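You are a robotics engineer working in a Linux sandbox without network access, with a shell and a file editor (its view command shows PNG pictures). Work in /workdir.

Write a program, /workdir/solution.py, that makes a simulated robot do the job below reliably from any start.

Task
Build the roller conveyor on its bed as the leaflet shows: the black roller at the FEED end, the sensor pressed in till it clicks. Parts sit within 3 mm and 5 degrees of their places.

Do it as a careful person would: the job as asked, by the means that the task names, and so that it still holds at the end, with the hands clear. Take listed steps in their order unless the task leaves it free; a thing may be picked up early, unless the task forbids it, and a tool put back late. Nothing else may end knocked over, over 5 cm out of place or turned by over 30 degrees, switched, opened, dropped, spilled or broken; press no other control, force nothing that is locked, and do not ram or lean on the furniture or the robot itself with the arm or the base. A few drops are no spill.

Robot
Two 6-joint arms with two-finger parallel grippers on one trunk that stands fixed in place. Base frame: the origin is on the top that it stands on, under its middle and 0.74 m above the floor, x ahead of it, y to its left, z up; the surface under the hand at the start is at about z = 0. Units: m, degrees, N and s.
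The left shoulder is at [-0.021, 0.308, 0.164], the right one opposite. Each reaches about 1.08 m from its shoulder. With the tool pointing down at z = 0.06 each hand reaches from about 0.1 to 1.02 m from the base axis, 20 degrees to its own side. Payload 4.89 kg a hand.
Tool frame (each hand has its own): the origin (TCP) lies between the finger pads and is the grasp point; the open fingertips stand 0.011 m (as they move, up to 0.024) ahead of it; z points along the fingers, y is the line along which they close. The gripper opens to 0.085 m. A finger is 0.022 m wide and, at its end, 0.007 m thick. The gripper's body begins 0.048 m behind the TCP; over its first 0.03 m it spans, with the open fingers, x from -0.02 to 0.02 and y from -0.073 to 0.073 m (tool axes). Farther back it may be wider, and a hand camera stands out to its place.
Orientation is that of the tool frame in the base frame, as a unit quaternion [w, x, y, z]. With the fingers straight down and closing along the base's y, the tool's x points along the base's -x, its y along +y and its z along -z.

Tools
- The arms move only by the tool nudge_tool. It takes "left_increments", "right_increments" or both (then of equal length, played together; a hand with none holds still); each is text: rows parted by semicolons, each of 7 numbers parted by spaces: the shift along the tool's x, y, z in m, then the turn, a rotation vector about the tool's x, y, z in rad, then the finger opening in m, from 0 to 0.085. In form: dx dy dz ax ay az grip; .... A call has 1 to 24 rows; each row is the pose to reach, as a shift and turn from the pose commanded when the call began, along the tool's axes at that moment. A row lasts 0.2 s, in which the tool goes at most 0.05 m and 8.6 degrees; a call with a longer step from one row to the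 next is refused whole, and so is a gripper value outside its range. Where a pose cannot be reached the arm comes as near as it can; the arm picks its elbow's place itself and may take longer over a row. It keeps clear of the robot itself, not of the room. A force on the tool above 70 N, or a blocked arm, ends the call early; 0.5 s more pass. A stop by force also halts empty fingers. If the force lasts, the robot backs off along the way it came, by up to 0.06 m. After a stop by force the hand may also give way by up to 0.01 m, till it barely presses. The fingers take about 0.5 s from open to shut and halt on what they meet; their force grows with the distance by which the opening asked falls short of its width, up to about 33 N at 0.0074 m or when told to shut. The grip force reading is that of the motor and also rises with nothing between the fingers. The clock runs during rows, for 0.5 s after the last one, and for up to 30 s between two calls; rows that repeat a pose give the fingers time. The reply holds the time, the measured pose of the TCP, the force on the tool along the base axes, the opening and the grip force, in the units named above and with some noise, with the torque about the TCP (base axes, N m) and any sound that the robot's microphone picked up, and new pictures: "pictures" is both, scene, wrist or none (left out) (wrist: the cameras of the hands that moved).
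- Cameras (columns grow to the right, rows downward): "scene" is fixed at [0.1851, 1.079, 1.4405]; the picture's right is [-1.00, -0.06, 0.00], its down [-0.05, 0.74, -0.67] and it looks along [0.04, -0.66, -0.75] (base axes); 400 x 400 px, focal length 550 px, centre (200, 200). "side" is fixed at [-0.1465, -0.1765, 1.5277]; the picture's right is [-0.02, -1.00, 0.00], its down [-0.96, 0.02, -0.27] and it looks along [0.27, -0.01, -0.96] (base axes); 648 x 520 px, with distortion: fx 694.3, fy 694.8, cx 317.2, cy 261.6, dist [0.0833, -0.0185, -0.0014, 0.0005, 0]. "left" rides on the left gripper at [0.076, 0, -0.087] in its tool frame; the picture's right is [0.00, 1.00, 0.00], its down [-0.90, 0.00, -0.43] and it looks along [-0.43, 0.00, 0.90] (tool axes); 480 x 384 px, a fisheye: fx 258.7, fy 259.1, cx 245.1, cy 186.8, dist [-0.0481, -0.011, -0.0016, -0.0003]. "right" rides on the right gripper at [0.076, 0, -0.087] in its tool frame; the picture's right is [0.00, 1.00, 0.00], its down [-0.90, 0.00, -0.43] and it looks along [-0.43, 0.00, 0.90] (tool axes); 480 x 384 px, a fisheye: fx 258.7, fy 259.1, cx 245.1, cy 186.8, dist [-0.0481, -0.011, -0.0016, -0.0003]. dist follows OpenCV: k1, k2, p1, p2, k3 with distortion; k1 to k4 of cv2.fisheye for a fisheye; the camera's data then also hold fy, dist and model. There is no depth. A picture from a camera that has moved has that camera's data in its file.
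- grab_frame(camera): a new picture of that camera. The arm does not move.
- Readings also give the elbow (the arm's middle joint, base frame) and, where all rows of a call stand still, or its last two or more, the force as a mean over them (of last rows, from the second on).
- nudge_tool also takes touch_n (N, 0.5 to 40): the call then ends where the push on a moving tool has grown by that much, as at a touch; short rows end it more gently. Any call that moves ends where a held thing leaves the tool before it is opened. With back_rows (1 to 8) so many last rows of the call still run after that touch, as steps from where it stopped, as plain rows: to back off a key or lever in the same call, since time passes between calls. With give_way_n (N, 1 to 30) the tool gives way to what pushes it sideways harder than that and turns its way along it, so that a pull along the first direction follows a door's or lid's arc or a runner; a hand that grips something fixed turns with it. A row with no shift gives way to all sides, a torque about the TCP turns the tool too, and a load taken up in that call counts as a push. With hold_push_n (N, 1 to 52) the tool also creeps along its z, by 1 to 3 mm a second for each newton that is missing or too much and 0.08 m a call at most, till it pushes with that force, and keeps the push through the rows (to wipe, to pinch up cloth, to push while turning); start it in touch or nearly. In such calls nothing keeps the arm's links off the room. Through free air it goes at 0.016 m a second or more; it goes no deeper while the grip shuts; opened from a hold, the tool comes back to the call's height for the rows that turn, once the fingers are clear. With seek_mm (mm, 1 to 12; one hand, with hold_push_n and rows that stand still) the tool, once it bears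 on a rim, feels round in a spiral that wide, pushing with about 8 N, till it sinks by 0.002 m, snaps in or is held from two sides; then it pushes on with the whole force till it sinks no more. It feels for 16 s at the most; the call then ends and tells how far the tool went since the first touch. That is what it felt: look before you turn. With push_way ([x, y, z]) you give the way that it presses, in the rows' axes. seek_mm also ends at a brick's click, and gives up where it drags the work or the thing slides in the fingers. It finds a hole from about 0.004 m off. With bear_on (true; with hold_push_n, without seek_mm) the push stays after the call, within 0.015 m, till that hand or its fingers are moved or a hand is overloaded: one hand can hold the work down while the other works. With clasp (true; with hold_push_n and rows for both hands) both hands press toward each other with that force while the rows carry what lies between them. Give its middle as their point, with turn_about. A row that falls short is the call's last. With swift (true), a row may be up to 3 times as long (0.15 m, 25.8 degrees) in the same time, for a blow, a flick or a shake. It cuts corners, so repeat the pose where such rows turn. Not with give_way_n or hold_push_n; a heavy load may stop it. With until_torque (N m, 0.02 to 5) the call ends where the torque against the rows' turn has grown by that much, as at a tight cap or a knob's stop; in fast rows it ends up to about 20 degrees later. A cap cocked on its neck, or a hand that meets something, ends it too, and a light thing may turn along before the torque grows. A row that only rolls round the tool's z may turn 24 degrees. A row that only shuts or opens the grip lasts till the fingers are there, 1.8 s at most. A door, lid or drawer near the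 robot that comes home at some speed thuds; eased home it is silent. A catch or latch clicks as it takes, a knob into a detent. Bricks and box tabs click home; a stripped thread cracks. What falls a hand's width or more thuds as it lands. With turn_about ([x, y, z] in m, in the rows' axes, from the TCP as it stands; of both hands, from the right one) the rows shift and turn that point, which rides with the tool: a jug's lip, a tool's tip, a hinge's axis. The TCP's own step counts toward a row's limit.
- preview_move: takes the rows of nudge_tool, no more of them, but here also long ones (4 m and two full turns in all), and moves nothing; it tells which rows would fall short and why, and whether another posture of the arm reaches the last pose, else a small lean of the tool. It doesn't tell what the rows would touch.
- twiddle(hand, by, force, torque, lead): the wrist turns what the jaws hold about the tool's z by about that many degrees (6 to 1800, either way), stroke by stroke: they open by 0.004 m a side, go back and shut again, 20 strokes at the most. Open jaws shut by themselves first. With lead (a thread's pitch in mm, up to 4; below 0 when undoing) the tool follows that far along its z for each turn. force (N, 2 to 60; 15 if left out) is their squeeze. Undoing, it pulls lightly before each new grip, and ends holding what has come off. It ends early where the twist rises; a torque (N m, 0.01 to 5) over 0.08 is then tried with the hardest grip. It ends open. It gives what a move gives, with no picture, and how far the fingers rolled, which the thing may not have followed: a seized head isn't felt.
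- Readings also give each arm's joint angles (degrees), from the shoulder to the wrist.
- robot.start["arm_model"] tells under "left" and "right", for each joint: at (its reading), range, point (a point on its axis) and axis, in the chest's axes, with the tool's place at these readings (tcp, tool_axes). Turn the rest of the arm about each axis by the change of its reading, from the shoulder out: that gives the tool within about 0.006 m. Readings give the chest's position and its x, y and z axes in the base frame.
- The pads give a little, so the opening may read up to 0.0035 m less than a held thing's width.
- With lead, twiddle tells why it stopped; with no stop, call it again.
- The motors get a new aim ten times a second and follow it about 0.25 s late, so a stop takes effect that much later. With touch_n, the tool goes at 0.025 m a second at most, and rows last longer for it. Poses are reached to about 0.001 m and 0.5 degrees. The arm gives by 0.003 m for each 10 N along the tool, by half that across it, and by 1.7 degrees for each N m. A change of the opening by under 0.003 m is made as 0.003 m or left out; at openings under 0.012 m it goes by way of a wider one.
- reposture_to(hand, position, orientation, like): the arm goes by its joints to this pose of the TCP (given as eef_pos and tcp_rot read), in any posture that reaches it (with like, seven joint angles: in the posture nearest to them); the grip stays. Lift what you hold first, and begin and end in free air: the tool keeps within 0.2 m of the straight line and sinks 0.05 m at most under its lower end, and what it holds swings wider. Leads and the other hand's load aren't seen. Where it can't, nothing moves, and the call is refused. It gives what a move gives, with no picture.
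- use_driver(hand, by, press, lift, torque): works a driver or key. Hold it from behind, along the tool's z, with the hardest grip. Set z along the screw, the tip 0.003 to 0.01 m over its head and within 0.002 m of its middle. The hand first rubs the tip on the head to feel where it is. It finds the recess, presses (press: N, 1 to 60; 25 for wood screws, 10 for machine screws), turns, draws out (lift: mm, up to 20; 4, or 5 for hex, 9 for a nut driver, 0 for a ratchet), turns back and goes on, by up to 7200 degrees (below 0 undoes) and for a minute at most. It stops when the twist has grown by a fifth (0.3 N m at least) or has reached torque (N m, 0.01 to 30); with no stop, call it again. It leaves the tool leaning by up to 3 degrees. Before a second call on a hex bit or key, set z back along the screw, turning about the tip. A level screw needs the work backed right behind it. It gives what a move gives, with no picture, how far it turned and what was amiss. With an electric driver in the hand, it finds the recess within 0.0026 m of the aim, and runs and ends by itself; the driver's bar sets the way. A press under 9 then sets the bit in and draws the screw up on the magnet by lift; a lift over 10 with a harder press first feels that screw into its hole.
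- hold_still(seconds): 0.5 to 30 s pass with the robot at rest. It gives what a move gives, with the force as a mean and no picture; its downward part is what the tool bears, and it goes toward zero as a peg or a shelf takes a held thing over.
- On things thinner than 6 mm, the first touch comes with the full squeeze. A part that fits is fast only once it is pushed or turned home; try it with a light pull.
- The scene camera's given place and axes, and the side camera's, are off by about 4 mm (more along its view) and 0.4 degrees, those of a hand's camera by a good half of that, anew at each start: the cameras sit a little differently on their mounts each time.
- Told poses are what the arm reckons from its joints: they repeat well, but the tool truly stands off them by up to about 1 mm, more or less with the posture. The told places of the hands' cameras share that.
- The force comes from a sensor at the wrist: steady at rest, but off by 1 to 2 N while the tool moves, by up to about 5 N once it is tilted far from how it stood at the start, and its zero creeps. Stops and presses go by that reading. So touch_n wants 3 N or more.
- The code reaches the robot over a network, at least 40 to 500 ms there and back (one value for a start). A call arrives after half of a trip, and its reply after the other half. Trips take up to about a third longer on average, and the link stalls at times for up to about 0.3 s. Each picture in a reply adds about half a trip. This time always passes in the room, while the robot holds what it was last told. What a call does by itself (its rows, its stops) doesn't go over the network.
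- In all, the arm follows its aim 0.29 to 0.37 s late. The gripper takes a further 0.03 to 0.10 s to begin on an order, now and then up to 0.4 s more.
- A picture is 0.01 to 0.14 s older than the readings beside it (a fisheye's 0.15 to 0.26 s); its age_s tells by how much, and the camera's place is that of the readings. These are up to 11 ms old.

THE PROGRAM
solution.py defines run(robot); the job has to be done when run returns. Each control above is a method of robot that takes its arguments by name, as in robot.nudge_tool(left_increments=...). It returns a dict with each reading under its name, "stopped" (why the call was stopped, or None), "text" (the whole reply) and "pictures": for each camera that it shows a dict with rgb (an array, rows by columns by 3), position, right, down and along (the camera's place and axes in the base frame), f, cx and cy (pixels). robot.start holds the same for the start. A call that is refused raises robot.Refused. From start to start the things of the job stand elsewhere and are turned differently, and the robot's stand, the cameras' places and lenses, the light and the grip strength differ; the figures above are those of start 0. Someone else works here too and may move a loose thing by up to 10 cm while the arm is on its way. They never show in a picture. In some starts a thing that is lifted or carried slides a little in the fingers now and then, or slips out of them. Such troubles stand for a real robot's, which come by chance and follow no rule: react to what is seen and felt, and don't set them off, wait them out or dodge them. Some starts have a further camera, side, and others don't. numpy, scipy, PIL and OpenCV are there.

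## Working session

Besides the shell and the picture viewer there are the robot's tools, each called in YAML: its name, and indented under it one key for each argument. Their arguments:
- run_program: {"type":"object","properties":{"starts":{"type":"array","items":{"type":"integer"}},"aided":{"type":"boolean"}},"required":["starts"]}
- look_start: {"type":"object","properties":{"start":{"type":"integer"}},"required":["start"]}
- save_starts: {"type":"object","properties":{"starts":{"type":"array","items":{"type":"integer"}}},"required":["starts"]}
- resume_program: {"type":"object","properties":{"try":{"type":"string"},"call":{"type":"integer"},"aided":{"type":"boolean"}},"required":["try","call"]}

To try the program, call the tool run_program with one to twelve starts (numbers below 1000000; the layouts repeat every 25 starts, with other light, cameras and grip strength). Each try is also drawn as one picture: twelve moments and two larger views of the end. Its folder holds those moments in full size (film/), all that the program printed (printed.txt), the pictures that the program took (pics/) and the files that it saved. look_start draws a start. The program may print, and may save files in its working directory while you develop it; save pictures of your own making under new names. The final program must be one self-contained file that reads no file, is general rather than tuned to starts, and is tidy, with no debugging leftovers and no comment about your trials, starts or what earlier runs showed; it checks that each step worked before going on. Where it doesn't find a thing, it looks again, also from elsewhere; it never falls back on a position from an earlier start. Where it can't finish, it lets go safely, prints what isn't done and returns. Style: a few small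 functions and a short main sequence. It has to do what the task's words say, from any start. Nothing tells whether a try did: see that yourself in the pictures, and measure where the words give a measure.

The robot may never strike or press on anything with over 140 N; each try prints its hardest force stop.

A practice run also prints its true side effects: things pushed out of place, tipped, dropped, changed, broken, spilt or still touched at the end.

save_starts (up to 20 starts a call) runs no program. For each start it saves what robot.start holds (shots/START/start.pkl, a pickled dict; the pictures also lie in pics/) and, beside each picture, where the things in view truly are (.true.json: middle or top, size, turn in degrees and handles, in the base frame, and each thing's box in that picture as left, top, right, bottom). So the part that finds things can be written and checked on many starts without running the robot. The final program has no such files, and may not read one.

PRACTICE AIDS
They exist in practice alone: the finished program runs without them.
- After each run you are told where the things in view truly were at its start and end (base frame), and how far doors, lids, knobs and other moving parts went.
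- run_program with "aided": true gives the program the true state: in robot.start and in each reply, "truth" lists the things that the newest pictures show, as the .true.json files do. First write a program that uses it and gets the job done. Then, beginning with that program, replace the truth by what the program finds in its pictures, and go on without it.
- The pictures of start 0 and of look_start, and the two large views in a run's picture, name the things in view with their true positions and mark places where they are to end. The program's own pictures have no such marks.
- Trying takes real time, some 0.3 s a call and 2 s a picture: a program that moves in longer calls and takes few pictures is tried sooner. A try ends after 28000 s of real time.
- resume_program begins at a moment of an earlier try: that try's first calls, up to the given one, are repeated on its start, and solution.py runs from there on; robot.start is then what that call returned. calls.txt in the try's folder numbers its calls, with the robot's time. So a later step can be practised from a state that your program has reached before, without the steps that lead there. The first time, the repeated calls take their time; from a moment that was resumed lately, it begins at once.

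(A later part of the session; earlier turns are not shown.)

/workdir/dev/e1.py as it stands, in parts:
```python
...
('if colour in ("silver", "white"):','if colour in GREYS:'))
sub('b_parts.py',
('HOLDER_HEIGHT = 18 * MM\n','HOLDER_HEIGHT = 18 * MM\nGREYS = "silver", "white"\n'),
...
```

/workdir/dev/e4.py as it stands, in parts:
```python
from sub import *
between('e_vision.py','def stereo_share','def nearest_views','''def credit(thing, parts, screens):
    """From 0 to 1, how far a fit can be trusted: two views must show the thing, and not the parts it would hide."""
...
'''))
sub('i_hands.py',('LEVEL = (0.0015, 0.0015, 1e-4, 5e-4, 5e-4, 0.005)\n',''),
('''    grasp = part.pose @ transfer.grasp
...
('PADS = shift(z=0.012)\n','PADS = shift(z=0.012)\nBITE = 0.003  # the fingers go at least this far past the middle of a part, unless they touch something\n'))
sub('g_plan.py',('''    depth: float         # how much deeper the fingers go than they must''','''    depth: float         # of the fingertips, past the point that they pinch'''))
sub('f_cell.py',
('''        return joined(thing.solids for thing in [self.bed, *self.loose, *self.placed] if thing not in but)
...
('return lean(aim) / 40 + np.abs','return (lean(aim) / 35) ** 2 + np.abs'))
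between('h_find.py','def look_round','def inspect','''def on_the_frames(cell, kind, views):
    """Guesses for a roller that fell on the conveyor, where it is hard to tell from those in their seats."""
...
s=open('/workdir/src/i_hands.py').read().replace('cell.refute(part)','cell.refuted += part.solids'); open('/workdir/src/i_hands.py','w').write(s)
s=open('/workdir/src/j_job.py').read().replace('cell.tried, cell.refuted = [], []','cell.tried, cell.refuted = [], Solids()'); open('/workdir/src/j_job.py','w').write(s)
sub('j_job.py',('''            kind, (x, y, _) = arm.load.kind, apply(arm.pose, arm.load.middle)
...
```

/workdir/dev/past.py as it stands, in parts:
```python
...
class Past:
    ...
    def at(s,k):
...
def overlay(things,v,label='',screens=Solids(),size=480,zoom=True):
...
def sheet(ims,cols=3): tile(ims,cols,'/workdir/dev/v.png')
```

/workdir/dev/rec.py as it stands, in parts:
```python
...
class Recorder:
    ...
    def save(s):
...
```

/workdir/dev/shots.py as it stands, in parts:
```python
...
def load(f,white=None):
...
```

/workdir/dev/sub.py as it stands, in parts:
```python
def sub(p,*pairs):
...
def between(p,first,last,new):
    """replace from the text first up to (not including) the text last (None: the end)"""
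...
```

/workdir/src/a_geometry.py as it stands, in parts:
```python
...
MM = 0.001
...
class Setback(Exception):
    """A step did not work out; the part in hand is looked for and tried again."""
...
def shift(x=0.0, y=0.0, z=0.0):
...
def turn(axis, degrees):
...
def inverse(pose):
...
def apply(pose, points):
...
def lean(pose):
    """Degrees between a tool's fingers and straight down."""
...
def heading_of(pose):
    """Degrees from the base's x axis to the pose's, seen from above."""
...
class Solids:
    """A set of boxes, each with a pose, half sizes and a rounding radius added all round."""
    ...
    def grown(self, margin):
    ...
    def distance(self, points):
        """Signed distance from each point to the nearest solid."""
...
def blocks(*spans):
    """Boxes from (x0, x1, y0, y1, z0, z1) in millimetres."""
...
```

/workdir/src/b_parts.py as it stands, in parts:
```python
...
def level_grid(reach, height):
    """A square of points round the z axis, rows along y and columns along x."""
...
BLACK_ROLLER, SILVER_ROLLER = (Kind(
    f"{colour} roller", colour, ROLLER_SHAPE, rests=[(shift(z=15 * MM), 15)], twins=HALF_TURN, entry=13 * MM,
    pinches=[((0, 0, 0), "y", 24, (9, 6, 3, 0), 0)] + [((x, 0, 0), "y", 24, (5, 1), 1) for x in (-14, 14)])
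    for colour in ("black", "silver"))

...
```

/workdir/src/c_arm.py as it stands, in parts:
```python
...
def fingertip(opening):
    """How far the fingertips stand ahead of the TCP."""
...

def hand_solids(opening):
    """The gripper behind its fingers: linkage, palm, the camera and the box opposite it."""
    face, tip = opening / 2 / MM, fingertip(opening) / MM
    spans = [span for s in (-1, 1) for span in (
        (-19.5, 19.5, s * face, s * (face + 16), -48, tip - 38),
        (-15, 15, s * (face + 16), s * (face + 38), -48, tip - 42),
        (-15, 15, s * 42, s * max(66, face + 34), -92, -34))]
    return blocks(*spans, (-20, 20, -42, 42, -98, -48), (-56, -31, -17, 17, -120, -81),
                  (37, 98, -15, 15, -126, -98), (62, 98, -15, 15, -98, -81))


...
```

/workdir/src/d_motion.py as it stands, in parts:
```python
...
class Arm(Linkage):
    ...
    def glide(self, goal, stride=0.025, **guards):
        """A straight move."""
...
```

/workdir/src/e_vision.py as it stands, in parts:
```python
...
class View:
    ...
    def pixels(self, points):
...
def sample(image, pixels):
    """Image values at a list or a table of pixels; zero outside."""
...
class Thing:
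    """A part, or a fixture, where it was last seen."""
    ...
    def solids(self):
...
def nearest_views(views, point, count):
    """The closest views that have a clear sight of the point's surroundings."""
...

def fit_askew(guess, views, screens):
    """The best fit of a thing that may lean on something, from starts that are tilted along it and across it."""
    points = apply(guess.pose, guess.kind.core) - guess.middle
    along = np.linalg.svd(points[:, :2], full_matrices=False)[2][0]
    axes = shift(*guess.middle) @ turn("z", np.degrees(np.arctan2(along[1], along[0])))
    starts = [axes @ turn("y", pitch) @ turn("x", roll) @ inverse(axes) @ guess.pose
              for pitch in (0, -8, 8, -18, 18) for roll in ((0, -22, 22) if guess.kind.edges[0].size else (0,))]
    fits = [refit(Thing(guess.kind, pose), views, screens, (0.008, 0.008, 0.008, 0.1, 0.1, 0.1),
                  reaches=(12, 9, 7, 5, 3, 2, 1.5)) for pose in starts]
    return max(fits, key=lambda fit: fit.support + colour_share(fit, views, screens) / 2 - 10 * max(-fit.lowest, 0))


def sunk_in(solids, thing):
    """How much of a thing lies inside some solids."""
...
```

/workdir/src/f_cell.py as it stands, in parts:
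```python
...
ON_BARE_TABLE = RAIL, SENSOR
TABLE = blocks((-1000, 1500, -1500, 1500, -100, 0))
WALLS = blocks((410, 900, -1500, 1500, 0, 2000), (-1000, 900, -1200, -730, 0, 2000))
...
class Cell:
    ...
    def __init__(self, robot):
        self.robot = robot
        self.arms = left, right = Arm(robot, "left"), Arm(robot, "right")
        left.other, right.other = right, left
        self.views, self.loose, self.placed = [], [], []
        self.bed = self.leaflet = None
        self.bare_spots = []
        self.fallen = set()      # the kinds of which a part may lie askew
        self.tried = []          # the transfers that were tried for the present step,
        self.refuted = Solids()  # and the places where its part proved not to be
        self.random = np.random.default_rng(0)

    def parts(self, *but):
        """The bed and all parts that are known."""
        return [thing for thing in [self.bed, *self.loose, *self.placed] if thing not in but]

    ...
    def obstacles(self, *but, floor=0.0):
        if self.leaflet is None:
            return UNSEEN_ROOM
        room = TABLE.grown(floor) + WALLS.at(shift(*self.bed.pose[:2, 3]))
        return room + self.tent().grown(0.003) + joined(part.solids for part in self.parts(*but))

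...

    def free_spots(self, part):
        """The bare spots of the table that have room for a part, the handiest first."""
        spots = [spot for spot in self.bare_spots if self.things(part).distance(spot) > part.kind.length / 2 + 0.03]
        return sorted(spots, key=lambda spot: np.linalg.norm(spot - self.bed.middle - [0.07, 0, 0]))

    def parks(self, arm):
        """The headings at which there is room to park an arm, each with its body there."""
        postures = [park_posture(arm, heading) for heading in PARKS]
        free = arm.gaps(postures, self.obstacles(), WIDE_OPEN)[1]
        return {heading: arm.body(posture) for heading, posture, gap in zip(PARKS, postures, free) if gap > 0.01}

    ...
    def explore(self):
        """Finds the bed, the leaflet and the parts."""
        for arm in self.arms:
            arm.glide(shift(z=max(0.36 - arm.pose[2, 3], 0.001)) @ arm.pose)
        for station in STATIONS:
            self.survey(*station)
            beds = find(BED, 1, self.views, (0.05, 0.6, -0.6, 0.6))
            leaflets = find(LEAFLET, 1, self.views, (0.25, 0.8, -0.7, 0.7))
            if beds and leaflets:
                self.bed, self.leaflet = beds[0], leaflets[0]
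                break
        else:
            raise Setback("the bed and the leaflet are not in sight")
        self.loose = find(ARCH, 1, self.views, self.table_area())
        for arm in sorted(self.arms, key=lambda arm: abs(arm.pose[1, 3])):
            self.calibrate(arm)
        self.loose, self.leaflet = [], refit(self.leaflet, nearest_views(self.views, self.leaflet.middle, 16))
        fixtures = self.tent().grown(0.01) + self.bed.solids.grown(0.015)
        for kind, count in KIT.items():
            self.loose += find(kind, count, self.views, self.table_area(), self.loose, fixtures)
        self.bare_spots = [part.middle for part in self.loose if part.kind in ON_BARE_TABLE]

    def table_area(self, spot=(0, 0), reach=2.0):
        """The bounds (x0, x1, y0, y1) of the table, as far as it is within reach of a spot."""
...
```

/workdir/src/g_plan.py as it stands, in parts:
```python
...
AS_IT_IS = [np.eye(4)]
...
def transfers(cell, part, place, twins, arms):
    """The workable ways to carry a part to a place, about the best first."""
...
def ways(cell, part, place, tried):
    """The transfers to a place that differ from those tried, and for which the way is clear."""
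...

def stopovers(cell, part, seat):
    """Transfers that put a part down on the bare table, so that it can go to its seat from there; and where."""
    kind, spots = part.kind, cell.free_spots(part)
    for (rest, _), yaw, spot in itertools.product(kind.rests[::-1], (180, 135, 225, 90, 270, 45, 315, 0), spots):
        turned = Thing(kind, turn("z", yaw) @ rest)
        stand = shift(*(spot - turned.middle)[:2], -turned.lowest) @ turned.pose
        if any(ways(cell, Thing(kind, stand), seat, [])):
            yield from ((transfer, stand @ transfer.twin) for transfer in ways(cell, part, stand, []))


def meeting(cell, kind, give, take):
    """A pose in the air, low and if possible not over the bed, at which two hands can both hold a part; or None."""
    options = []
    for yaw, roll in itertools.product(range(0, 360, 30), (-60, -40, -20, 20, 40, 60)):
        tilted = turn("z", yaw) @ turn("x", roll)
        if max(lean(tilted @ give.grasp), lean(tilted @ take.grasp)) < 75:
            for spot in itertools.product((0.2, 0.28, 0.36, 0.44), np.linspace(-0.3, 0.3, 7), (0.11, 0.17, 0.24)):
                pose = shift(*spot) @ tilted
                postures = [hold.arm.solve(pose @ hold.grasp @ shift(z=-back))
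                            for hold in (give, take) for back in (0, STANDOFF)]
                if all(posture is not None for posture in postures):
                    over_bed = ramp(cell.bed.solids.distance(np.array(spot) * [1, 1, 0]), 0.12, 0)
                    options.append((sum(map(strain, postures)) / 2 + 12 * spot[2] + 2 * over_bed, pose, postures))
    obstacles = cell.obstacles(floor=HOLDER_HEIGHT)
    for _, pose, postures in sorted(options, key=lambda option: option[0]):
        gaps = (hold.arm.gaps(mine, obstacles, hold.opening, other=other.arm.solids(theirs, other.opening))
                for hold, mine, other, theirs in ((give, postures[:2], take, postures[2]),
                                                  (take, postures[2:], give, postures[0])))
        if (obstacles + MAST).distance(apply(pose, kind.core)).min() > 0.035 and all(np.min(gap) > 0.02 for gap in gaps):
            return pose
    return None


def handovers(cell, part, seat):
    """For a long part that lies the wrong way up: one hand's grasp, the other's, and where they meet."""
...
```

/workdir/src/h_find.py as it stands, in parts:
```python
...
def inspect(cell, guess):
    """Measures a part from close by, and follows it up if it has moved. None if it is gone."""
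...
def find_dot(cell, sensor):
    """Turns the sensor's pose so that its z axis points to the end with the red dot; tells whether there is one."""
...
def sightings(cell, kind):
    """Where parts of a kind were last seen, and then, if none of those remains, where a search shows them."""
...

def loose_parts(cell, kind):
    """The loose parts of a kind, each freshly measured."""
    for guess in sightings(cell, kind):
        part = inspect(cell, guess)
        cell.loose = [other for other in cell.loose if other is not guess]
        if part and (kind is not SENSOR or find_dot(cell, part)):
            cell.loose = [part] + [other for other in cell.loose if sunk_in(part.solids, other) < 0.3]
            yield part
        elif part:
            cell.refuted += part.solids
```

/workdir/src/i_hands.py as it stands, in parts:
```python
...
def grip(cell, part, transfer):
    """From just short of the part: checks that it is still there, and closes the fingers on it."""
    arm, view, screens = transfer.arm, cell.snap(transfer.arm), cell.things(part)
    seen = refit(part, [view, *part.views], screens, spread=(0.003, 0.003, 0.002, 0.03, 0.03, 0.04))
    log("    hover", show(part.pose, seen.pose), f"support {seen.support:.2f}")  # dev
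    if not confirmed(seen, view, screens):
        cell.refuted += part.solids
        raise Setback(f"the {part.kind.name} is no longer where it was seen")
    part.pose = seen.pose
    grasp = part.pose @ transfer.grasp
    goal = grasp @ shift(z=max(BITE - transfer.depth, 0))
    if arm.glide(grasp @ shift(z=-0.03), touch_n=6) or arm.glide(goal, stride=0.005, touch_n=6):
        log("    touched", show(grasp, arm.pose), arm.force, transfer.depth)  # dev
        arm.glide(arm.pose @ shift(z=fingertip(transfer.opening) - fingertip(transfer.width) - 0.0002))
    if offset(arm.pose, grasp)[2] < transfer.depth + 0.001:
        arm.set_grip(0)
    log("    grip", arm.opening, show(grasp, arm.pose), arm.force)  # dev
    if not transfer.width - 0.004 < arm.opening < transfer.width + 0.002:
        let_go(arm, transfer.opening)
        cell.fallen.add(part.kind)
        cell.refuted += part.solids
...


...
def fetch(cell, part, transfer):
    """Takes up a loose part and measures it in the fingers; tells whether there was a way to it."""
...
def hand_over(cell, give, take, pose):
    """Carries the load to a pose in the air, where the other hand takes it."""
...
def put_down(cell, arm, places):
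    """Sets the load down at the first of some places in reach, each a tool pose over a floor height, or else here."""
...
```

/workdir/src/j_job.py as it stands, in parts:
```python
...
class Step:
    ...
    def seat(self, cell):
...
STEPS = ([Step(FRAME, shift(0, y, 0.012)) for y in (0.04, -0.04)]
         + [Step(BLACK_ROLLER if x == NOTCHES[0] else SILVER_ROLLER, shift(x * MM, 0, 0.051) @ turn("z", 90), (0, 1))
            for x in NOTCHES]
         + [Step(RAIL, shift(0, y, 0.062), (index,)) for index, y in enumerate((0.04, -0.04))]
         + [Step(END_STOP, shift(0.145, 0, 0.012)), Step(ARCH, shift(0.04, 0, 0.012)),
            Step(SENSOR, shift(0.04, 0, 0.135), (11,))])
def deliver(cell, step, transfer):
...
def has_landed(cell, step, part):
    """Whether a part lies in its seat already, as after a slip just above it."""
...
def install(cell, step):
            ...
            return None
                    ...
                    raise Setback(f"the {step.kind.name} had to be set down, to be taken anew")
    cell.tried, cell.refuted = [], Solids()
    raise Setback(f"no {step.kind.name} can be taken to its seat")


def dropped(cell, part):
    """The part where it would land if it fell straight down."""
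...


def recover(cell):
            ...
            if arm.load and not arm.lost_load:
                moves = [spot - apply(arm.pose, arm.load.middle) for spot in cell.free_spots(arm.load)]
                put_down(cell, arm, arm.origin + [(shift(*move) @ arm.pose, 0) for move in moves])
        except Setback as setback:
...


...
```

```bash
cd /workdir && ls runs | tr '\n' ' ' && ls runs/025_start10 && cat dev/chaos.py dev/chaos.json dev/wrapper.py dev/build.py dev/sub.py dev/ch.py && du -sh runs && df -h /workdir | tail -1
```

```text
003_start13 004_start13 005_start13 006_start13 007_start13 008_start0 008_start21 008_start3 009_start0 009_start1 009_start14 009_start15 009_start16 009_start17 009_start21 009_start3 009_start6 009_start8 010_start17 011_start17 012_start17 013_start17 014_start17 015_start0 015_start17 016_start0 016_start17 017_start0 017_start1 017_start2 018_start0 019_start26 019_start28 019_start46 020_start28 020_start46 021_start28 021_start32 021_start33 021_start39 022_start32 022_start33 022_start54 022_start55 022_start56 022_start59 023_start103 023_start110 023_start116 024_start3 025_start10 025_start16 025_start7 025_start9 calls.txt
film
film.png
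log.txt
pics
printed.txt
rec.pkl
solution.py
states.pkl
"""practice only: in aided runs, drops parts on purpose so that the recovery gets exercised; always caps the calls per step"""
import sys,json,numpy as np
import j_job,d_motion,i_hands,f_cell
from j_job import *
class Budget(Exception): pass
NAMES={'side frame':'side frame','black roller':'drive roller','silver roller':'roller','guide rail':'guide rail','end stop':'end stop','sensor arch':'sensor arch','sensor':'counting sensor'}
def install(r):
    cfg=json.load(open('/workdir/dev/chaos.json')); aided='truth' in r.start
    rng=np.random.default_rng(int(abs(r.start['left_eef_pos'][0])*1e4)+cfg['seed']); S=dict(drops=0,plan=None,first=0,kind=None,seen={})
    nudge,fetch,persist,snap=Arm.nudge,j_job.fetch,j_job.persist,Cell.snap
    def my_fetch(cell,part,transfer):
        ok=fetch(cell,part,transfer)
        S['plan']=rng.uniform(0,1) if ok and aided and S['drops']<cfg['max'] and rng.random()<cfg['p'].get(part.kind.name,cfg['p']['*']) else None
        return ok
    def my_nudge(arm,poses,**guards):
        if S['plan'] is not None and arm.load and not guards and arm.grip==0 and len(poses)>5:
            k=1+int(S['plan']*(len(poses)-3)); S['plan']=None; S['drops']+=1
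            rows=arm.rows(poses[:k+2]); (key,text),=rows.items(); lines=text.split(';')
            lines=[l if i<k else l.rsplit(' ',1)[0]+f' {min(arm.held+0.008,0.085):.4f}' for i,l in enumerate(lines)]
            arm.read(arm.robot.nudge_tool(**{key:';'.join(lines+[lines[-1]]*2)}))
            print('    CHAOS drop',arm.load.kind.name,np.round(apply(arm.pose,arm.load.middle),3))
            return nudge(arm,[arm.pose]*4)
        return nudge(arm,poses,**guards)
    def my_snap(cell,arm):
        if len(r.calls)-S['first']>cfg['budget'] and S['kind'] and not any(a.load for a in cell.arms): raise Budget()
        v=snap(cell,arm); r.states[v.k]['caller']=sys._getframe(1).f_code.co_name
        if aided and S['kind'] in cell.fallen:
            for t in r.calls[-1][2].get('truth',[]):
                if t['name']==NAMES[S['kind'].name] and all(np.linalg.norm(p.middle-t['centre'])>0.015 for p in cell.placed if p.kind is S['kind']):
                    key=t['name'],tuple(np.round(t['centre'],2))
                    if key not in S['seen'] and not arm.load and not arm.other.load: S['seen'][key]=1; print('    TRUTH',t['name'],t['centre'],t['yaw'],t['tilt'])
        return v
    def my_persist(cell,action,step):
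        S.update(drops=0,plan=None,first=len(r.calls),kind=step.kind if action is j_job.install else None)
        try: persist(cell,action,step); print('  STEP DONE',step.kind.name,'calls',len(r.calls)-S['first'],'drops',S['drops'])
        except Budget:
            print('  STEP GIVEN UP',step.kind.name,len(r.calls))
            if step.kind in (FRAME,ARCH,SENSOR) or not aided: raise Setback('dev budget')
            cell.settle(Thing(step.kind,step.seat(cell)))
        finally: S['kind']=None
    Arm.nudge,j_job.fetch,j_job.persist,Cell.snap=my_nudge,my_fetch,my_persist,my_snap
{"seed":0,"max":1,"budget":200,"p":{"*":0.8}}
import sys; sys.path[:0]=['/workdir/dev','/workdir/src']
import j_job, rec, chaos
def run(robot):
    r=rec.Recorder(robot)
    chaos.install(r)
    import contextlib,time
    t0=time.process_time()
    try:
        with open('log.txt','w') as f, contextlib.redirect_stdout(f): j_job.run(r)
    finally:
        r.save(); L=open('log.txt').read().split('\n')
        print('cpu',round(time.process_time()-t0),'setbacks',sum('Setback' in l for l in L),[l.strip() for l in L if 'GIVEN UP' in l],L[-2][-150:])
"""build.py [final]: concatenates src into solution.py (final) or restores the dev wrapper"""
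import re,sys,shutil
ORDER='a_geometry c_arm b_parts d_motion e_vision f_cell g_plan h_find i_hands j_job'.split()
def text():
    out=[]
    for name in ORDER:
        lines=[l for l in open(f'/workdir/src/{name}.py').read().split('\n') if not re.match(r'from [a-z]_\w+ import \*',l) and not l.endswith('# dev')]
        out.append('\n'.join(lines).strip('\n'))
    s='\n\n\n'.join(out)+'\n'
    return re.sub(r'\n{4,}','\n\n\n',s)
if __name__=='__main__':
    if sys.argv[1:]==['final']:
        s=text(); compile(s,'solution.py','exec'); open('/workdir/solution.py','w').write(s); print(len(s.split('\n')),'lines')
    else: shutil.copy('/workdir/dev/wrapper.py','/workdir/solution.py'); print('wrapper')
def sub(p,*pairs):
    p='/workdir/src/'+p; s=open(p).read()
    for a,b in pairs:
        assert s.count(a)==1,(p,a,s.count(a))
        s=s.replace(a,b)
    open(p,'w').write(s)
def between(p,first,last,new):
    """replace from the text first up to (not including) the text last (None: the end)"""
    p='/workdir/src/'+p; s=open(p).read()
    a=s.index(first); b=len(s) if last is None else s.index(last,a+1)
    open(p,'w').write(s[:a]+new+s[b:])
"""ch.py RUN [lo hi]: digest of a chaos run"""
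import sys,re
L=open(f'/workdir/runs/{sys.argv[1]}/log.txt').read().split('\n'); k=0
lo,hi=(int(sys.argv[2]),int(sys.argv[3])) if len(sys.argv)>2 else (None,None)
for l in L:
    m=re.findall(r'#(\d+)',l)
    if m: k=int(m[-1])
    t=re.sub(r'#\d+','',l).strip(); t=re.sub(r'\s+',' ',t)
    if lo is not None:
        if lo<=k<=hi and t and 'route: none' not in t and 'goal blocked' not in t: print(k,t[:170])
    elif re.search('CHAOS|TRUTH|STEP|Setback|Stopped|leant|struck|handover|stopover|Traceback|Error|Not seen|touched|While',t): print(k,t[:110])
4.1G	runs
/dev/vda        252G  5.6G   76G   7% /
```

```bash
cd /workdir && cat dev/past.py && grep -c "no longer where" runs/*/printed.txt runs/*/log.txt 2>/dev/null | grep -v ":0"
```

```text
"""Past(run).at(k) -> (cell, arm, view) as they were at the snap of call k"""
import sys,pickle; sys.path[:0]=['/workdir/dev','/workdir/src']
from j_job import *
from view import tile
KINDS={k.name:k for k in [*KIT,BED,LEAFLET]}
def thing(t): return t and Thing(KINDS[t[0]],t[1].copy(),t[2])
class Past:
    def __init__(s,run):
        s.start,s.calls=pickle.load(open(f'/workdir/runs/{run}/rec.pkl','rb')); s.S=pickle.load(open(f'/workdir/runs/{run}/states.pkl','rb'))
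        s.cell=Cell(s); s.keys=[k for k in s.S if k!='cal']
        for a in s.cell.arms: a.camera_error,a.white=s.S['cal'][a.side]
    def at(s,k):
        c,d=s.cell,s.S[k]
        for a in c.arms: p,a.opening,l=d['arms'][a.side]; a.pose=p; a.load=thing(l)
        c.loose=[thing(t) for t in d['loose']]; c.placed=[thing(t) for t in d['placed']]; c.bed=thing(d['bed']); c.leaflet=thing(d['leaflet'])
        arm=[a for a in c.arms if a.side==d['side']][0]; pic=s.calls[k-1][2]['pictures'][arm.side]
        v=View(pic,arm,(arm.body()+arm.other.body()+MAST).grown(0.001)); v.k=k
        return c,arm,v
def overlay(things,v,label='',screens=Solids(),size=480,zoom=True):
    px=[v.pixels(apply(t.pose,visible_edges(t.kind,v,inverse(v.pose)@t.pose,screens)[0])) for t in things]
    allpx=np.concatenate(px) if px and zoom else np.zeros((0,2))
    if not len(allpx): allpx=np.array([[15,15.],[465,369]])
    lo,hi=allpx.min(0),allpx.max(0); c=(lo+hi)/2; z=size/max((hi-lo).max()+30,90)
    A=np.array([[-z,0,size/2+z*c[0]],[0,-z,size/2+z*c[1]]])
    im=cv2.warpAffine(np.uint8(np.clip(v.image/v.arm.white*170,0,255)),A,(size,size),flags=cv2.INTER_CUBIC)
    for p,col in zip(px,itertools.cycle([(0,255,0),(255,0,255),(255,255,0),(0,255,255)])):
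        for u,w in p@A[:,:2].T+A[:,2]: cv2.circle(im,(int(round(u)),int(round(w))),1,col,-1)
    cv2.putText(im,f'{v.k} {label}',(4,16),0,0.5,(255,255,0),1); return im
def sheet(ims,cols=3): tile(ims,cols,'/workdir/dev/v.png')
runs/016_start0/printed.txt:1
runs/017_start0/printed.txt:1
runs/019_start28/printed.txt:1
runs/019_start46/printed.txt:4
runs/020_start28/printed.txt:3
runs/021_start39/printed.txt:1
runs/022_start32/printed.txt:5
runs/022_start54/printed.txt:1
runs/022_start56/printed.txt:1
runs/023_start103/printed.txt:1
runs/023_start110/printed.txt:1
runs/023_start116/printed.txt:1
runs/024_start3/printed.txt:2
runs/025_start10/log.txt:1
runs/025_start16/log.txt:1
```

```bash
cd /workdir && cat > /tmp/e.py <<'EOF'
import sys; sys.path.insert(0,'/workdir/dev')
from sub import *
sub('b_parts.py',('''    pinches=[((0, 0, 0), "y", 24, (9, 6, 3, 0), 0)] + [((x, 0, 0), "y", 24, (5, 1), 1) for x in (-14, 14)])
''','''    pinches=[((0, 0, 0), "y", 24, (9, 6, 3, 0), 0), ((0, 0, 7), "x", 65.6, (3,), 3)]
    + [((x, 0, 0), "y", 24, (5, 1), 1) for x in (-14, 14)])
'''))
sub('c_arm.py',('''def hand_solids(opening):''','''def under_fingertips(opening):
    """Where something must lie that stops the open fingers on their way in."""
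    face, tip = opening / 2 / MM, fingertip(opening) / MM
    return blocks(*[(-11, 11, s * (face + 5.5), s * (face + 14), tip, tip + 10) for s in (-1, 1)])


def hand_solids(opening):'''))
sub('f_cell.py',('''        self.fallen = set()      # the kinds of which a part may lie askew
        self.tried = []          # the transfers that were tried for the present step,
        self.refuted = Solids()  # and the places where its part proved not to be
        self.random = np.random.default_rng(0)
''','''        self.fallen = set()  # the kinds of which a part may lie askew
        self.random = np.random.default_rng(0)
        self.start_afresh()

    def start_afresh(self):
        """Forgets the transfers tried, the places where a part proved not to be, and what the fingers ran into."""
        self.tried, self.refuted, self.bumps = [], Solids(), Solids()
'''),
('''room = TABLE.grown(floor) + WALLS.at(shift(*self.bed.pose[:2, 3]))''','''room = TABLE.grown(floor) + WALLS.at(shift(*self.bed.pose[:2, 3])) + self.bumps'''))
sub('j_job.py',('''    cell.tried, cell.refuted = [], Solids()
    raise''','''    cell.start_afresh()
    raise'''),('''    cell.tried, cell.refuted = [], Solids()
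    for''','''    cell.start_afresh()
    for'''))
sub('i_hands.py',('''    if arm.glide(grasp @ shift(z=-0.03), touch_n=6) or arm.glide(goal, stride=0.005, touch_n=6):
''','''    bumps = Solids()
    if arm.glide(grasp @ shift(z=-0.03), touch_n=6) or arm.glide(goal, stride=0.005, touch_n=6):
        bumps = under_fingertips(transfer.opening).at(arm.pose)
'''),('''        cell.refuted += part.solids
        raise Setback(f"the fingers did not''','''        cell.refuted += part.solids
        cell.bumps += bumps
        cell.loose.sort(key=lambda other: other is part)
        raise Setback(f"the fingers did not'''))
EOF
python /tmp/e.py && cat > dev/t48.py <<'EOF'
from past import *
import time,io,contextlib
P=Past('025_start7'); c,a,v=P.at(436)
c.bare_spots=[t.middle for t in c.loose if t.kind in ON_BARE_TABLE]
for t in c.loose: print(t.kind.name,np.round(t.middle,3),round(heading_of(t.pose)))
part=[t for t in c.loose if t.kind is SILVER_ROLLER][0]; seat=STEPS[len(c.placed)].seat(c)
t0=time.time(); print(len(list(ways(c,part,seat,[]))),time.time()-t0)
t0=time.time()
for tr,pose in itertools.islice(stopovers(c,part,seat),3): print(tr.arm.side,tr.width,round(lean(tr.start)),round(lean(tr.end)),tr.opening,np.round(pose[:3,3],3),time.time()-t0)
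print(time.time()-t0)
EOF
cd dev && python t48.py 2>&1 | tail -20
```

```text
guide rail [ 0.08  -0.223  0.009] 124
guide rail [ 0.257 -0.257  0.009] 98
end stop [0.459 0.204 0.045] 15
sensor arch [0.531 0.436 0.082] 166
sensor [0.391 0.25  0.013] 36
Traceback (most recent call last):
  File "/workdir/dev/t48.py", line 6, in <module>
    part=[t for t in c.loose if t.kind is SILVER_ROLLER][0]; seat=STEPS[len(c.placed)].seat(c)
         ~~~~~~~~~~~~~~~~~~~~~~~~~~~~~~~~~~~~~~~~~~~~~~~^^^
IndexError: list index out of range
```

```bash
cd /workdir/dev && python - <<'EOF'
from past import *
P=Past('025_start7')
for k in P.keys:
    if 425<k<470: print(k,P.S[k].get('caller'),[(t[0],np.round(t[1][:3,3],3).tolist()) for t in P.S[k]['loose'] if 'roller' in t[0]])
EOF
```

```text
427 look_at []
430 look_at []
433 look_at []
436 look_at []
439 look_at [('silver roller', [0.566, 0.398, 0.012])]
442 look_at [('silver roller', [0.566, 0.398, 0.012])]
445 look_at [('silver roller', [0.566, 0.398, 0.012])]
448 look_at [('silver roller', [0.566, 0.398, 0.012])]
451 look_at [('silver roller', [0.566, 0.399, 0.013])]
454 look_at [('silver roller', [0.566, 0.399, 0.013])]
457 look_at [('silver roller', [0.566, 0.399, 0.012])]
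460 look_at [('silver roller', [0.566, 0.399, 0.012])]
463 look_at [('silver roller', [0.566, 0.399, 0.013])]
466 look_at [('silver roller', [0.566, 0.399, 0.013])]
469 look_at [('silver roller', [0.566, 0.399, 0.012])]
```

```bash
cd /workdir/dev && sed -i 's/P.at(436)/P.at(442)/' t48.py && python t48.py 2>&1 | tail -8
```

```text
silver roller [0.566 0.398 0.012] 101
guide rail [ 0.08  -0.223  0.009] 124
guide rail [ 0.257 -0.257  0.009] 98
end stop [0.459 0.204 0.045] 15
sensor arch [0.531 0.436 0.082] 166
sensor [0.391 0.25  0.013] 36
0 15.245654582977295
0.0057218074798583984
```

View /workdir/start0/pics/000_side.png

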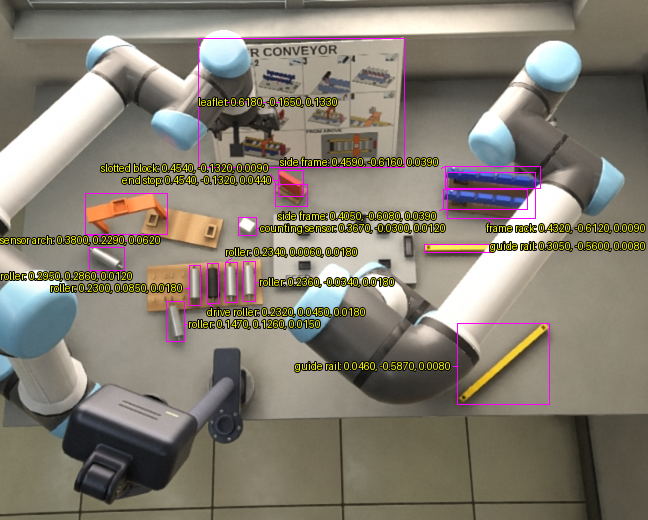

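```bash
cd /workdir/dev && python - <<'EOF'
from past import *
P=Past('025_start7')
ims=[]
for k in (433,436):
    c,a,v=P.at(k); ims.append(overlay([],v,zoom=False))
for k in P.keys[:8:2]:
    c,a,v=P.at(k); ims.append(overlay([],v,zoom=False))
sheet(ims)
c,a,v=P.at(442); print(c.leaflet.pose[:3,3],heading_of(c.leaflet.pose),c.bed.pose[:3,3])
EOF
```

```text
[0.52521529 0.00339314 0.00658822] -87.75475222009055 [0.31074075 0.04998581 0.00069718]
```

View /workdir/dev/v.png

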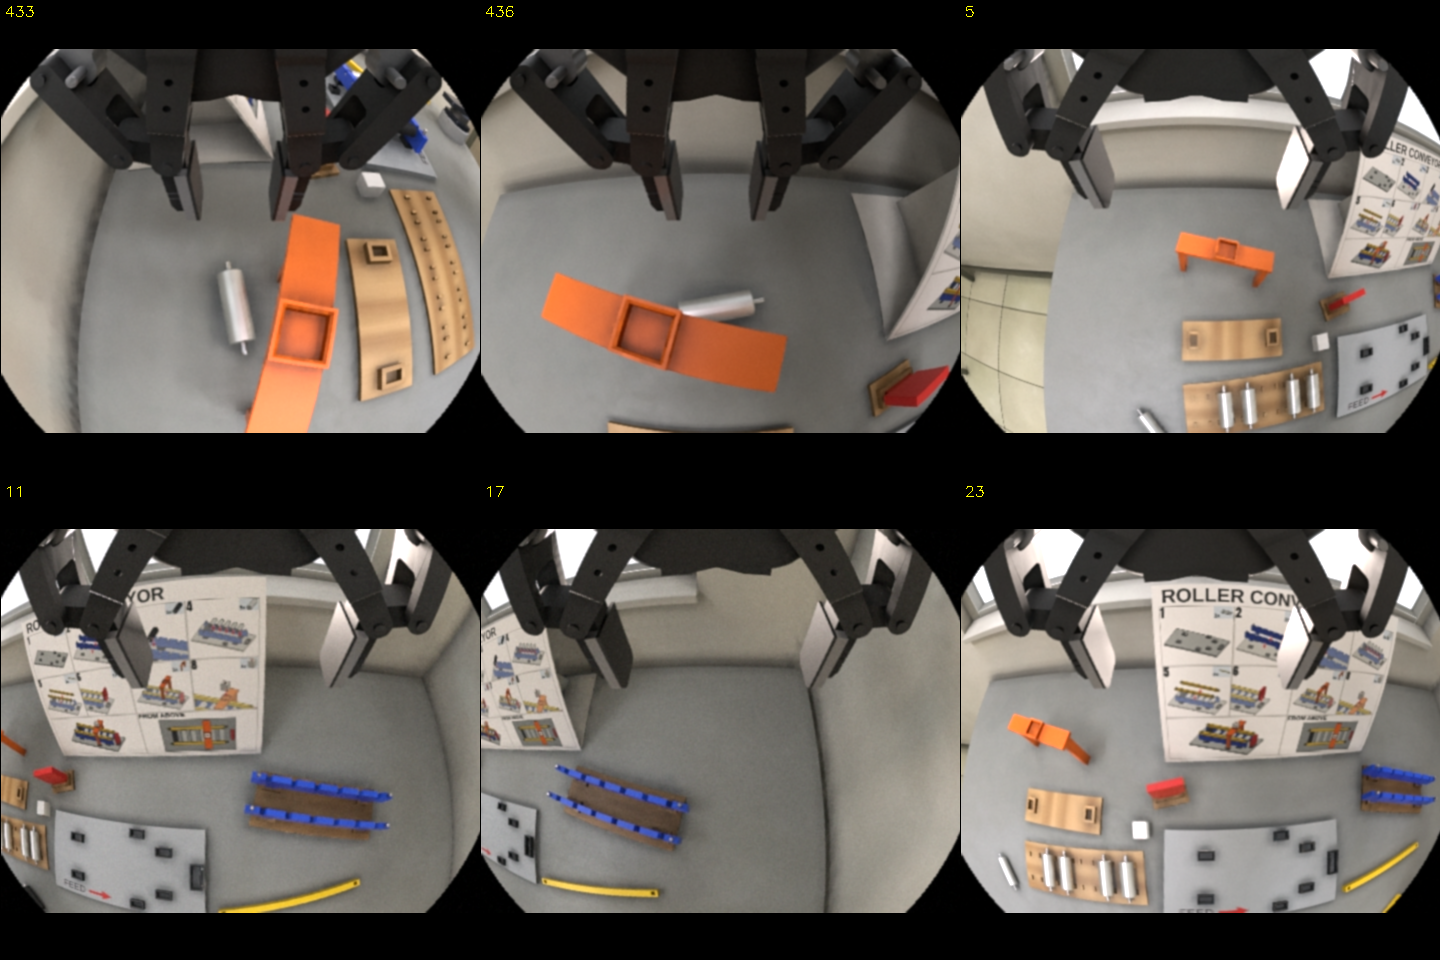

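```bash
cd /workdir/dev && cat > t49.py <<'EOF'
from past import *
def roughness(views, spot):
    patch = spot + level_grid(0.05, 0)
    spreads = [np.log(sample(view.image, view.pixels(patch)) + 10).std(axis=(0, 1)).max()
               for view in nearest_views(views, spot, 4)]
    return min(spreads, default=1)
ims=[]
for run in '025_start7 025_start9 025_start10 025_start16 022_start54 022_start55 022_start56 022_start59'.split():
    P=Past(run); views=[]
    for k in P.keys[:16]:
        c,a,v=P.at(k); views.append(v)
    x0,x1,y0,y1=c.table_area() if c.bed else (0,.7,-.7,.7)
    y,x=np.mgrid[0.7:-0.7:-0.002,0:0.7:0.002]; pts=np.stack([x,y,0*x],-1)
    tot=0;w=1e-6
    for v in views[:8]:
        px=v.pixels(pts); s=sample(v.clear,px)*(v.pose[2,3]/np.linalg.norm(pts-v.pose[:3,3],axis=2))**12
        tot=tot+sample(v.image,px)*s[...,None]; w=w+s[...,None]
    im=np.uint8(tot/w).copy()
    for sx in np.arange(0.12,0.6,0.06):
        for sy in np.arange(-0.6,0.61,0.06):
            r=roughness(views,np.array([sx,sy,0]))
            cv2.circle(im,(int(sx/0.002),int((0.7-sy)/0.002)),4,(0,255,0) if r<0.04 else (255,255,0) if r<0.07 else (255,0,0),-1)
    ims.append(im)
from PIL import Image
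Image.fromarray(np.concatenate([np.concatenate(ims[:4],1),np.concatenate(ims[4:],1)],0)).save('v.png')
EOF
python t49.py
```

```text
(no output)
```

View /workdir/dev/v.png

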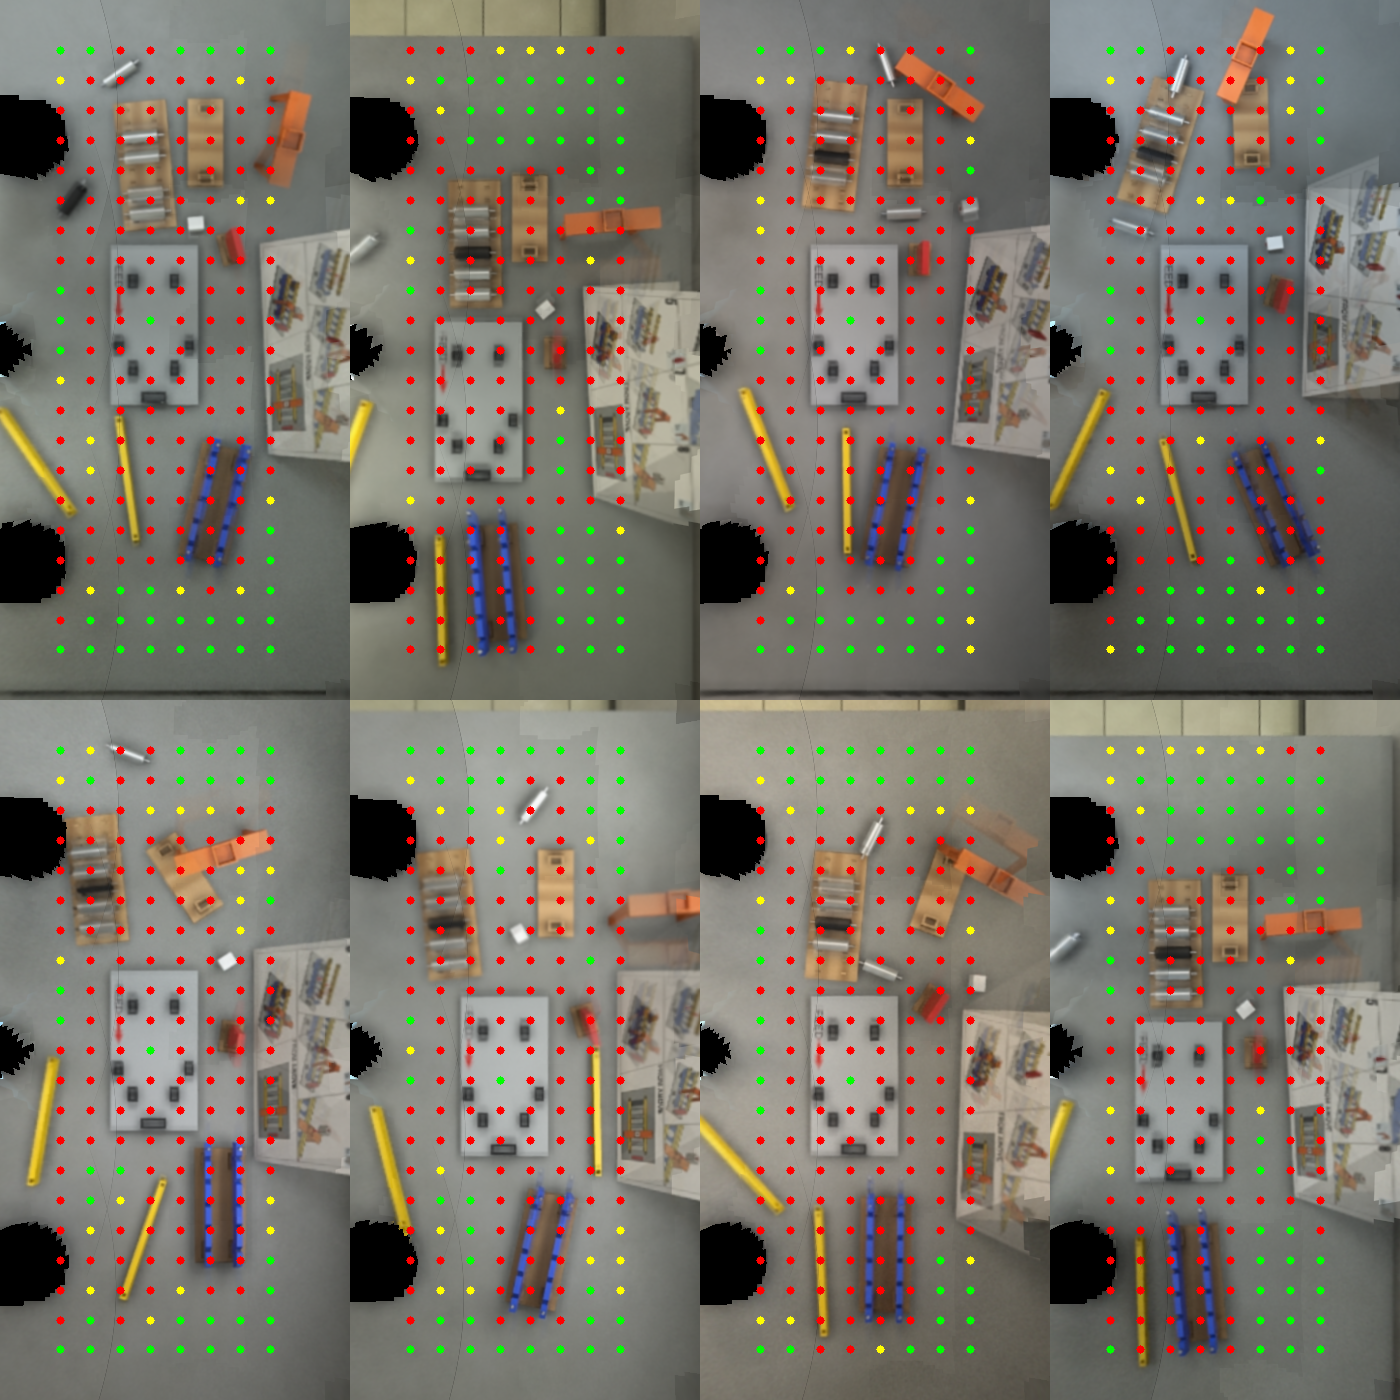

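```bash
cd /workdir && cat > /tmp/e.py <<'EOF'
import sys; sys.path.insert(0,'/workdir/dev')
from sub import *
sub('e_vision.py',('''def fit_askew(guess, views, screens):''','''def looks_bare(views, spot):
    """Whether the table round a spot is all of one colour."""
    patches = (sample(view.image, view.pixels(spot + level_grid(0.05, 0))) for view in nearest_views(views, spot, 4))
    return any(np.log(patch + 10).std(axis=(0, 1)).max() < 0.06 for patch in patches)


def fit_askew(guess, views, screens):'''))
sub('f_cell.py',('''        self.bare_spots = [part.middle for part in self.loose if part.kind in ON_BARE_TABLE]
''','''        spots = self.bed.middle * [1, 1, 0] + np.mgrid[-0.08:0.25:0.08, -0.56:0.6:0.08, 0:1].reshape(3, -1).T
        self.bare_spots = ([part.middle for part in self.loose if part.kind in ON_BARE_TABLE]
                           + [spot for spot in spots if looks_bare(self.views, spot)])
'''))
between('f_cell.py','    def free_spots','    def parks','''    def free_spots(self, part):
        """A few bare spots of the table that have room for a part, on its way to the bed as far as may be."""
        things, ends = self.things(part), np.array([part.middle, self.bed.middle + [0.2, 0, 0]])
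        spots = [spot for spot in self.bare_spots if things.distance(spot) > part.kind.length / 2 + 0.04]
        return sorted(spots, key=lambda spot: np.linalg.norm(spot - ends, axis=1) @ [1, 2])[:5]

''')
sub('j_job.py',('''                moves = [spot - apply(arm.pose, arm.load.middle) for spot in cell.free_spots(arm.load)]
''','''                part = Thing(arm.load.kind, arm.pose @ arm.load.pose)
                moves = [spot - part.middle for spot in cell.free_spots(part)]
'''))
EOF
python /tmp/e.py && cd dev && cat > t48.py <<'EOF'
from past import *
import time,io,contextlib
P=Past('025_start7'); views=[P.at(k)[2] for k in P.keys[:16]]; c,a,v=P.at(442)
spots = c.bed.middle * [1, 1, 0] + np.mgrid[-0.08:0.25:0.08, -0.56:0.6:0.08, 0:1].reshape(3, -1).T
c.bare_spots=[t.middle for t in c.loose if t.kind in ON_BARE_TABLE]+[s for s in spots if looks_bare(views,s)]
part=[t for t in c.loose if t.kind is SILVER_ROLLER][0]; seat=STEPS[len(c.placed)].seat(c)
print(np.round(c.free_spots(part),2).tolist())
t0=time.time(); print([(t.arm.side,t.width,round(lean(t.start))) for t in transfers(c,part,part.pose,AS_IT_IS,c.arms)],time.time()-t0)
t0=time.time()
for tr,pose in itertools.islice(stopovers(c,part,seat),3): print(tr.arm.side,tr.width,round(lean(tr.start)),round(lean(tr.end)),tr.opening,np.round(pose[:3,3],3),time.time()-t0)
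print(time.time()-t0)
EOF
timeout 500 python t48.py 2>&1 | tail -12
```

```text
[[0.47, 0.57, 0.0], [0.55, -0.31, 0.0], [0.39, 0.57, 0.0], [0.55, -0.39, 0.0], [0.55, -0.47, 0.0]]
[] 7.291390419006348
374.0975754261017
```

```bash
cd /workdir && cat > /tmp/e.py <<'EOF'
import sys; sys.path.insert(0,'/workdir/dev')
from sub import *
between('g_plan.py','def stopovers','def meeting','''def can_be_gripped(cell, part):
    return any(transfers(cell, part, part.pose, AS_IT_IS, cell.arms))


def stands(cell, part, rests):
    """The poses in which a part could be put down on the bare table."""
    spots = cell.free_spots(part) if can_be_gripped(cell, part) else []
    for (rest, _), yaw, spot in itertools.product(rests, (180, 135, 225, 90, 270, 45, 315, 0), spots):
        turned = Thing(part.kind, turn("z", yaw) @ rest)
        yield shift(*(spot - turned.middle)[:2], -turned.lowest) @ turned.pose


def stopovers(cell, part, seat):
    """Those of its stands from which a part can go to its seat."""
    return (stand for stand in stands(cell, part, part.kind.rests[::-1])
            if any(ways(cell, Thing(part.kind, stand), seat, [])))


''')
between('h_find.py','def loose_parts',None,'''def measured(cell, guess):
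    """A loose part as new pictures show it, which takes the guess's place among the known ones; or None."""
    part = inspect(cell, guess)
    cell.loose = [other for other in cell.loose if other is not guess]
    if part and part.kind is SENSOR and not find_dot(cell, part):
        cell.refuted += part.solids
        return None
    if part:
        cell.loose = [part] + [other for other in cell.loose if sunk_in(part.solids, other) < 0.3]
    return part


def loose_parts(cell, kind):
    """The loose parts of a kind, each freshly measured."""
    return filter(None, (measured(cell, guess) for guess in sightings(cell, kind)))
''')
between('j_job.py','def install','def dropped','''def set_aside(cell, part, places):
    """Moves a part to the first of some places on the table that there is a way to, which ends the attempt."""
    for place in places:
        for transfer in ways(cell, part, place, []):
            log("  set aside", part.kind.name, np.round(place[:3, 3], 2), round(place[2, 2], 1))  # dev
            if fetch(cell, part, transfer):
                put_down(cell, transfer.arm, [(place @ transfer.twin @ inverse(transfer.arm.load.pose), 0)])
                cell.start_afresh()
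                raise Setback(f"the {part.kind.name} had to be set aside first")


def make_room(cell, part):
    """Takes away the nearest loose part that may be keeping the fingers from another."""
    gaps = {other: other.solids.distance(apply(part.pose, part.kind.core)).min() for other in cell.loose}
    for other in sorted(gaps, key=gaps.get):
        if other is not part and gaps[other] < 0.07 and (other := measured(cell, other)):
            set_aside(cell, other, stands(cell, other, other.kind.rests))


def install(cell, step):
    """One attempt to bring a part to its seat: directly, or turned over by way of the other hand or the table."""
    for part in loose_parts(cell, step.kind):
        seat = step.seat(cell)
        if has_landed(cell, step, part):
            return None
        for transfer in ways(cell, part, seat, cell.tried):
            if fetch(cell, part, transfer):
                return deliver(cell, step, transfer)
        if step.kind in (FRAME, RAIL):
            for give, take, pose in handovers(cell, part, seat):
                log("  handover", np.round(pose[:3, 3], 2), np.round(take.grasp[:3, 3], 3))  # dev
                if fetch(cell, part, give):
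                    hand_over(cell, give, take, pose)
                    return deliver(cell, step, take)
        else:
            set_aside(cell, part, stopovers(cell, part, seat))
    cell.start_afresh()
    for part in [part for part in cell.loose if part.kind is step.kind and not can_be_gripped(cell, part)]:
        make_room(cell, part)
    raise Setback(f"no {step.kind.name} can be taken to its seat")


''')
EOF
python /tmp/e.py && cd dev && cat > t48.py <<'EOF'
from past import *
import time,io,contextlib
P=Past('025_start7'); views=[P.at(k)[2] for k in P.keys[:16]]; c,a,v=P.at(442)
spots = c.bed.middle * [1, 1, 0] + np.mgrid[-0.08:0.25:0.08, -0.56:0.6:0.08, 0:1].reshape(3, -1).T
c.bare_spots=[t.middle for t in c.loose if t.kind in ON_BARE_TABLE]+[s for s in spots if looks_bare(views,s)]
part=[t for t in c.loose if t.kind is ARCH][0]
print(np.round(c.free_spots(part),2).tolist())
t0=time.time()
for st in stands(c,part,part.kind.rests):
    w=next(ways(c,part,st,[]),None); print(np.round(st[:3,3],3),w and (w.arm.side,round(lean(w.start)),round(lean(w.end))),time.time()-t0)
    if w: break
c.loose.remove(part)
part=[t for t in c.loose if t.kind is SILVER_ROLLER][0]; seat=STEPS[len(c.placed)].seat(c)
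w=next(ways(c,part,seat,[]),None); print(w and (w.arm.side,round(lean(w.start)),round(lean(w.end))),time.time()-t0)
EOF
timeout 500 python t48.py 2>&1 | tail -12; cat resume.py | head -60
```

```text
[[0.55, 0.57, 0.0], [0.47, 0.57, 0.0], [0.39, 0.57, 0.0], [0.55, -0.39, 0.0], [0.55, -0.47, 0.0]]
[ 0.551  0.574 -0.   ] ('left', 0, 0) 0.3032362461090088
('left', 3, 0) 1.0944385528564453
"""cell_from(robot, run, k, call): the Cell as it was at snap k of a run, with the arms as the resumed robot has them"""
from past import *
import rec
def cell_from(robot,run,k,call):
    P=Past(run); c,arm,v=P.at(k); r=rec.Recorder(robot); r.start=P.start
    c.robot=r
    for a in c.arms: a.robot=r
    last=[x[2] for x in P.calls[:call] if x[0]=='nudge_tool'][-1]
    for a in c.arms:
        a.read(last)
        g=[x[1][a.side+'_increments'] for x in P.calls[:call] if x[0]=='nudge_tool' and a.side+'_increments' in x[1]][-1]
        a.grip=float(g.split()[-1])
    return c,r
```

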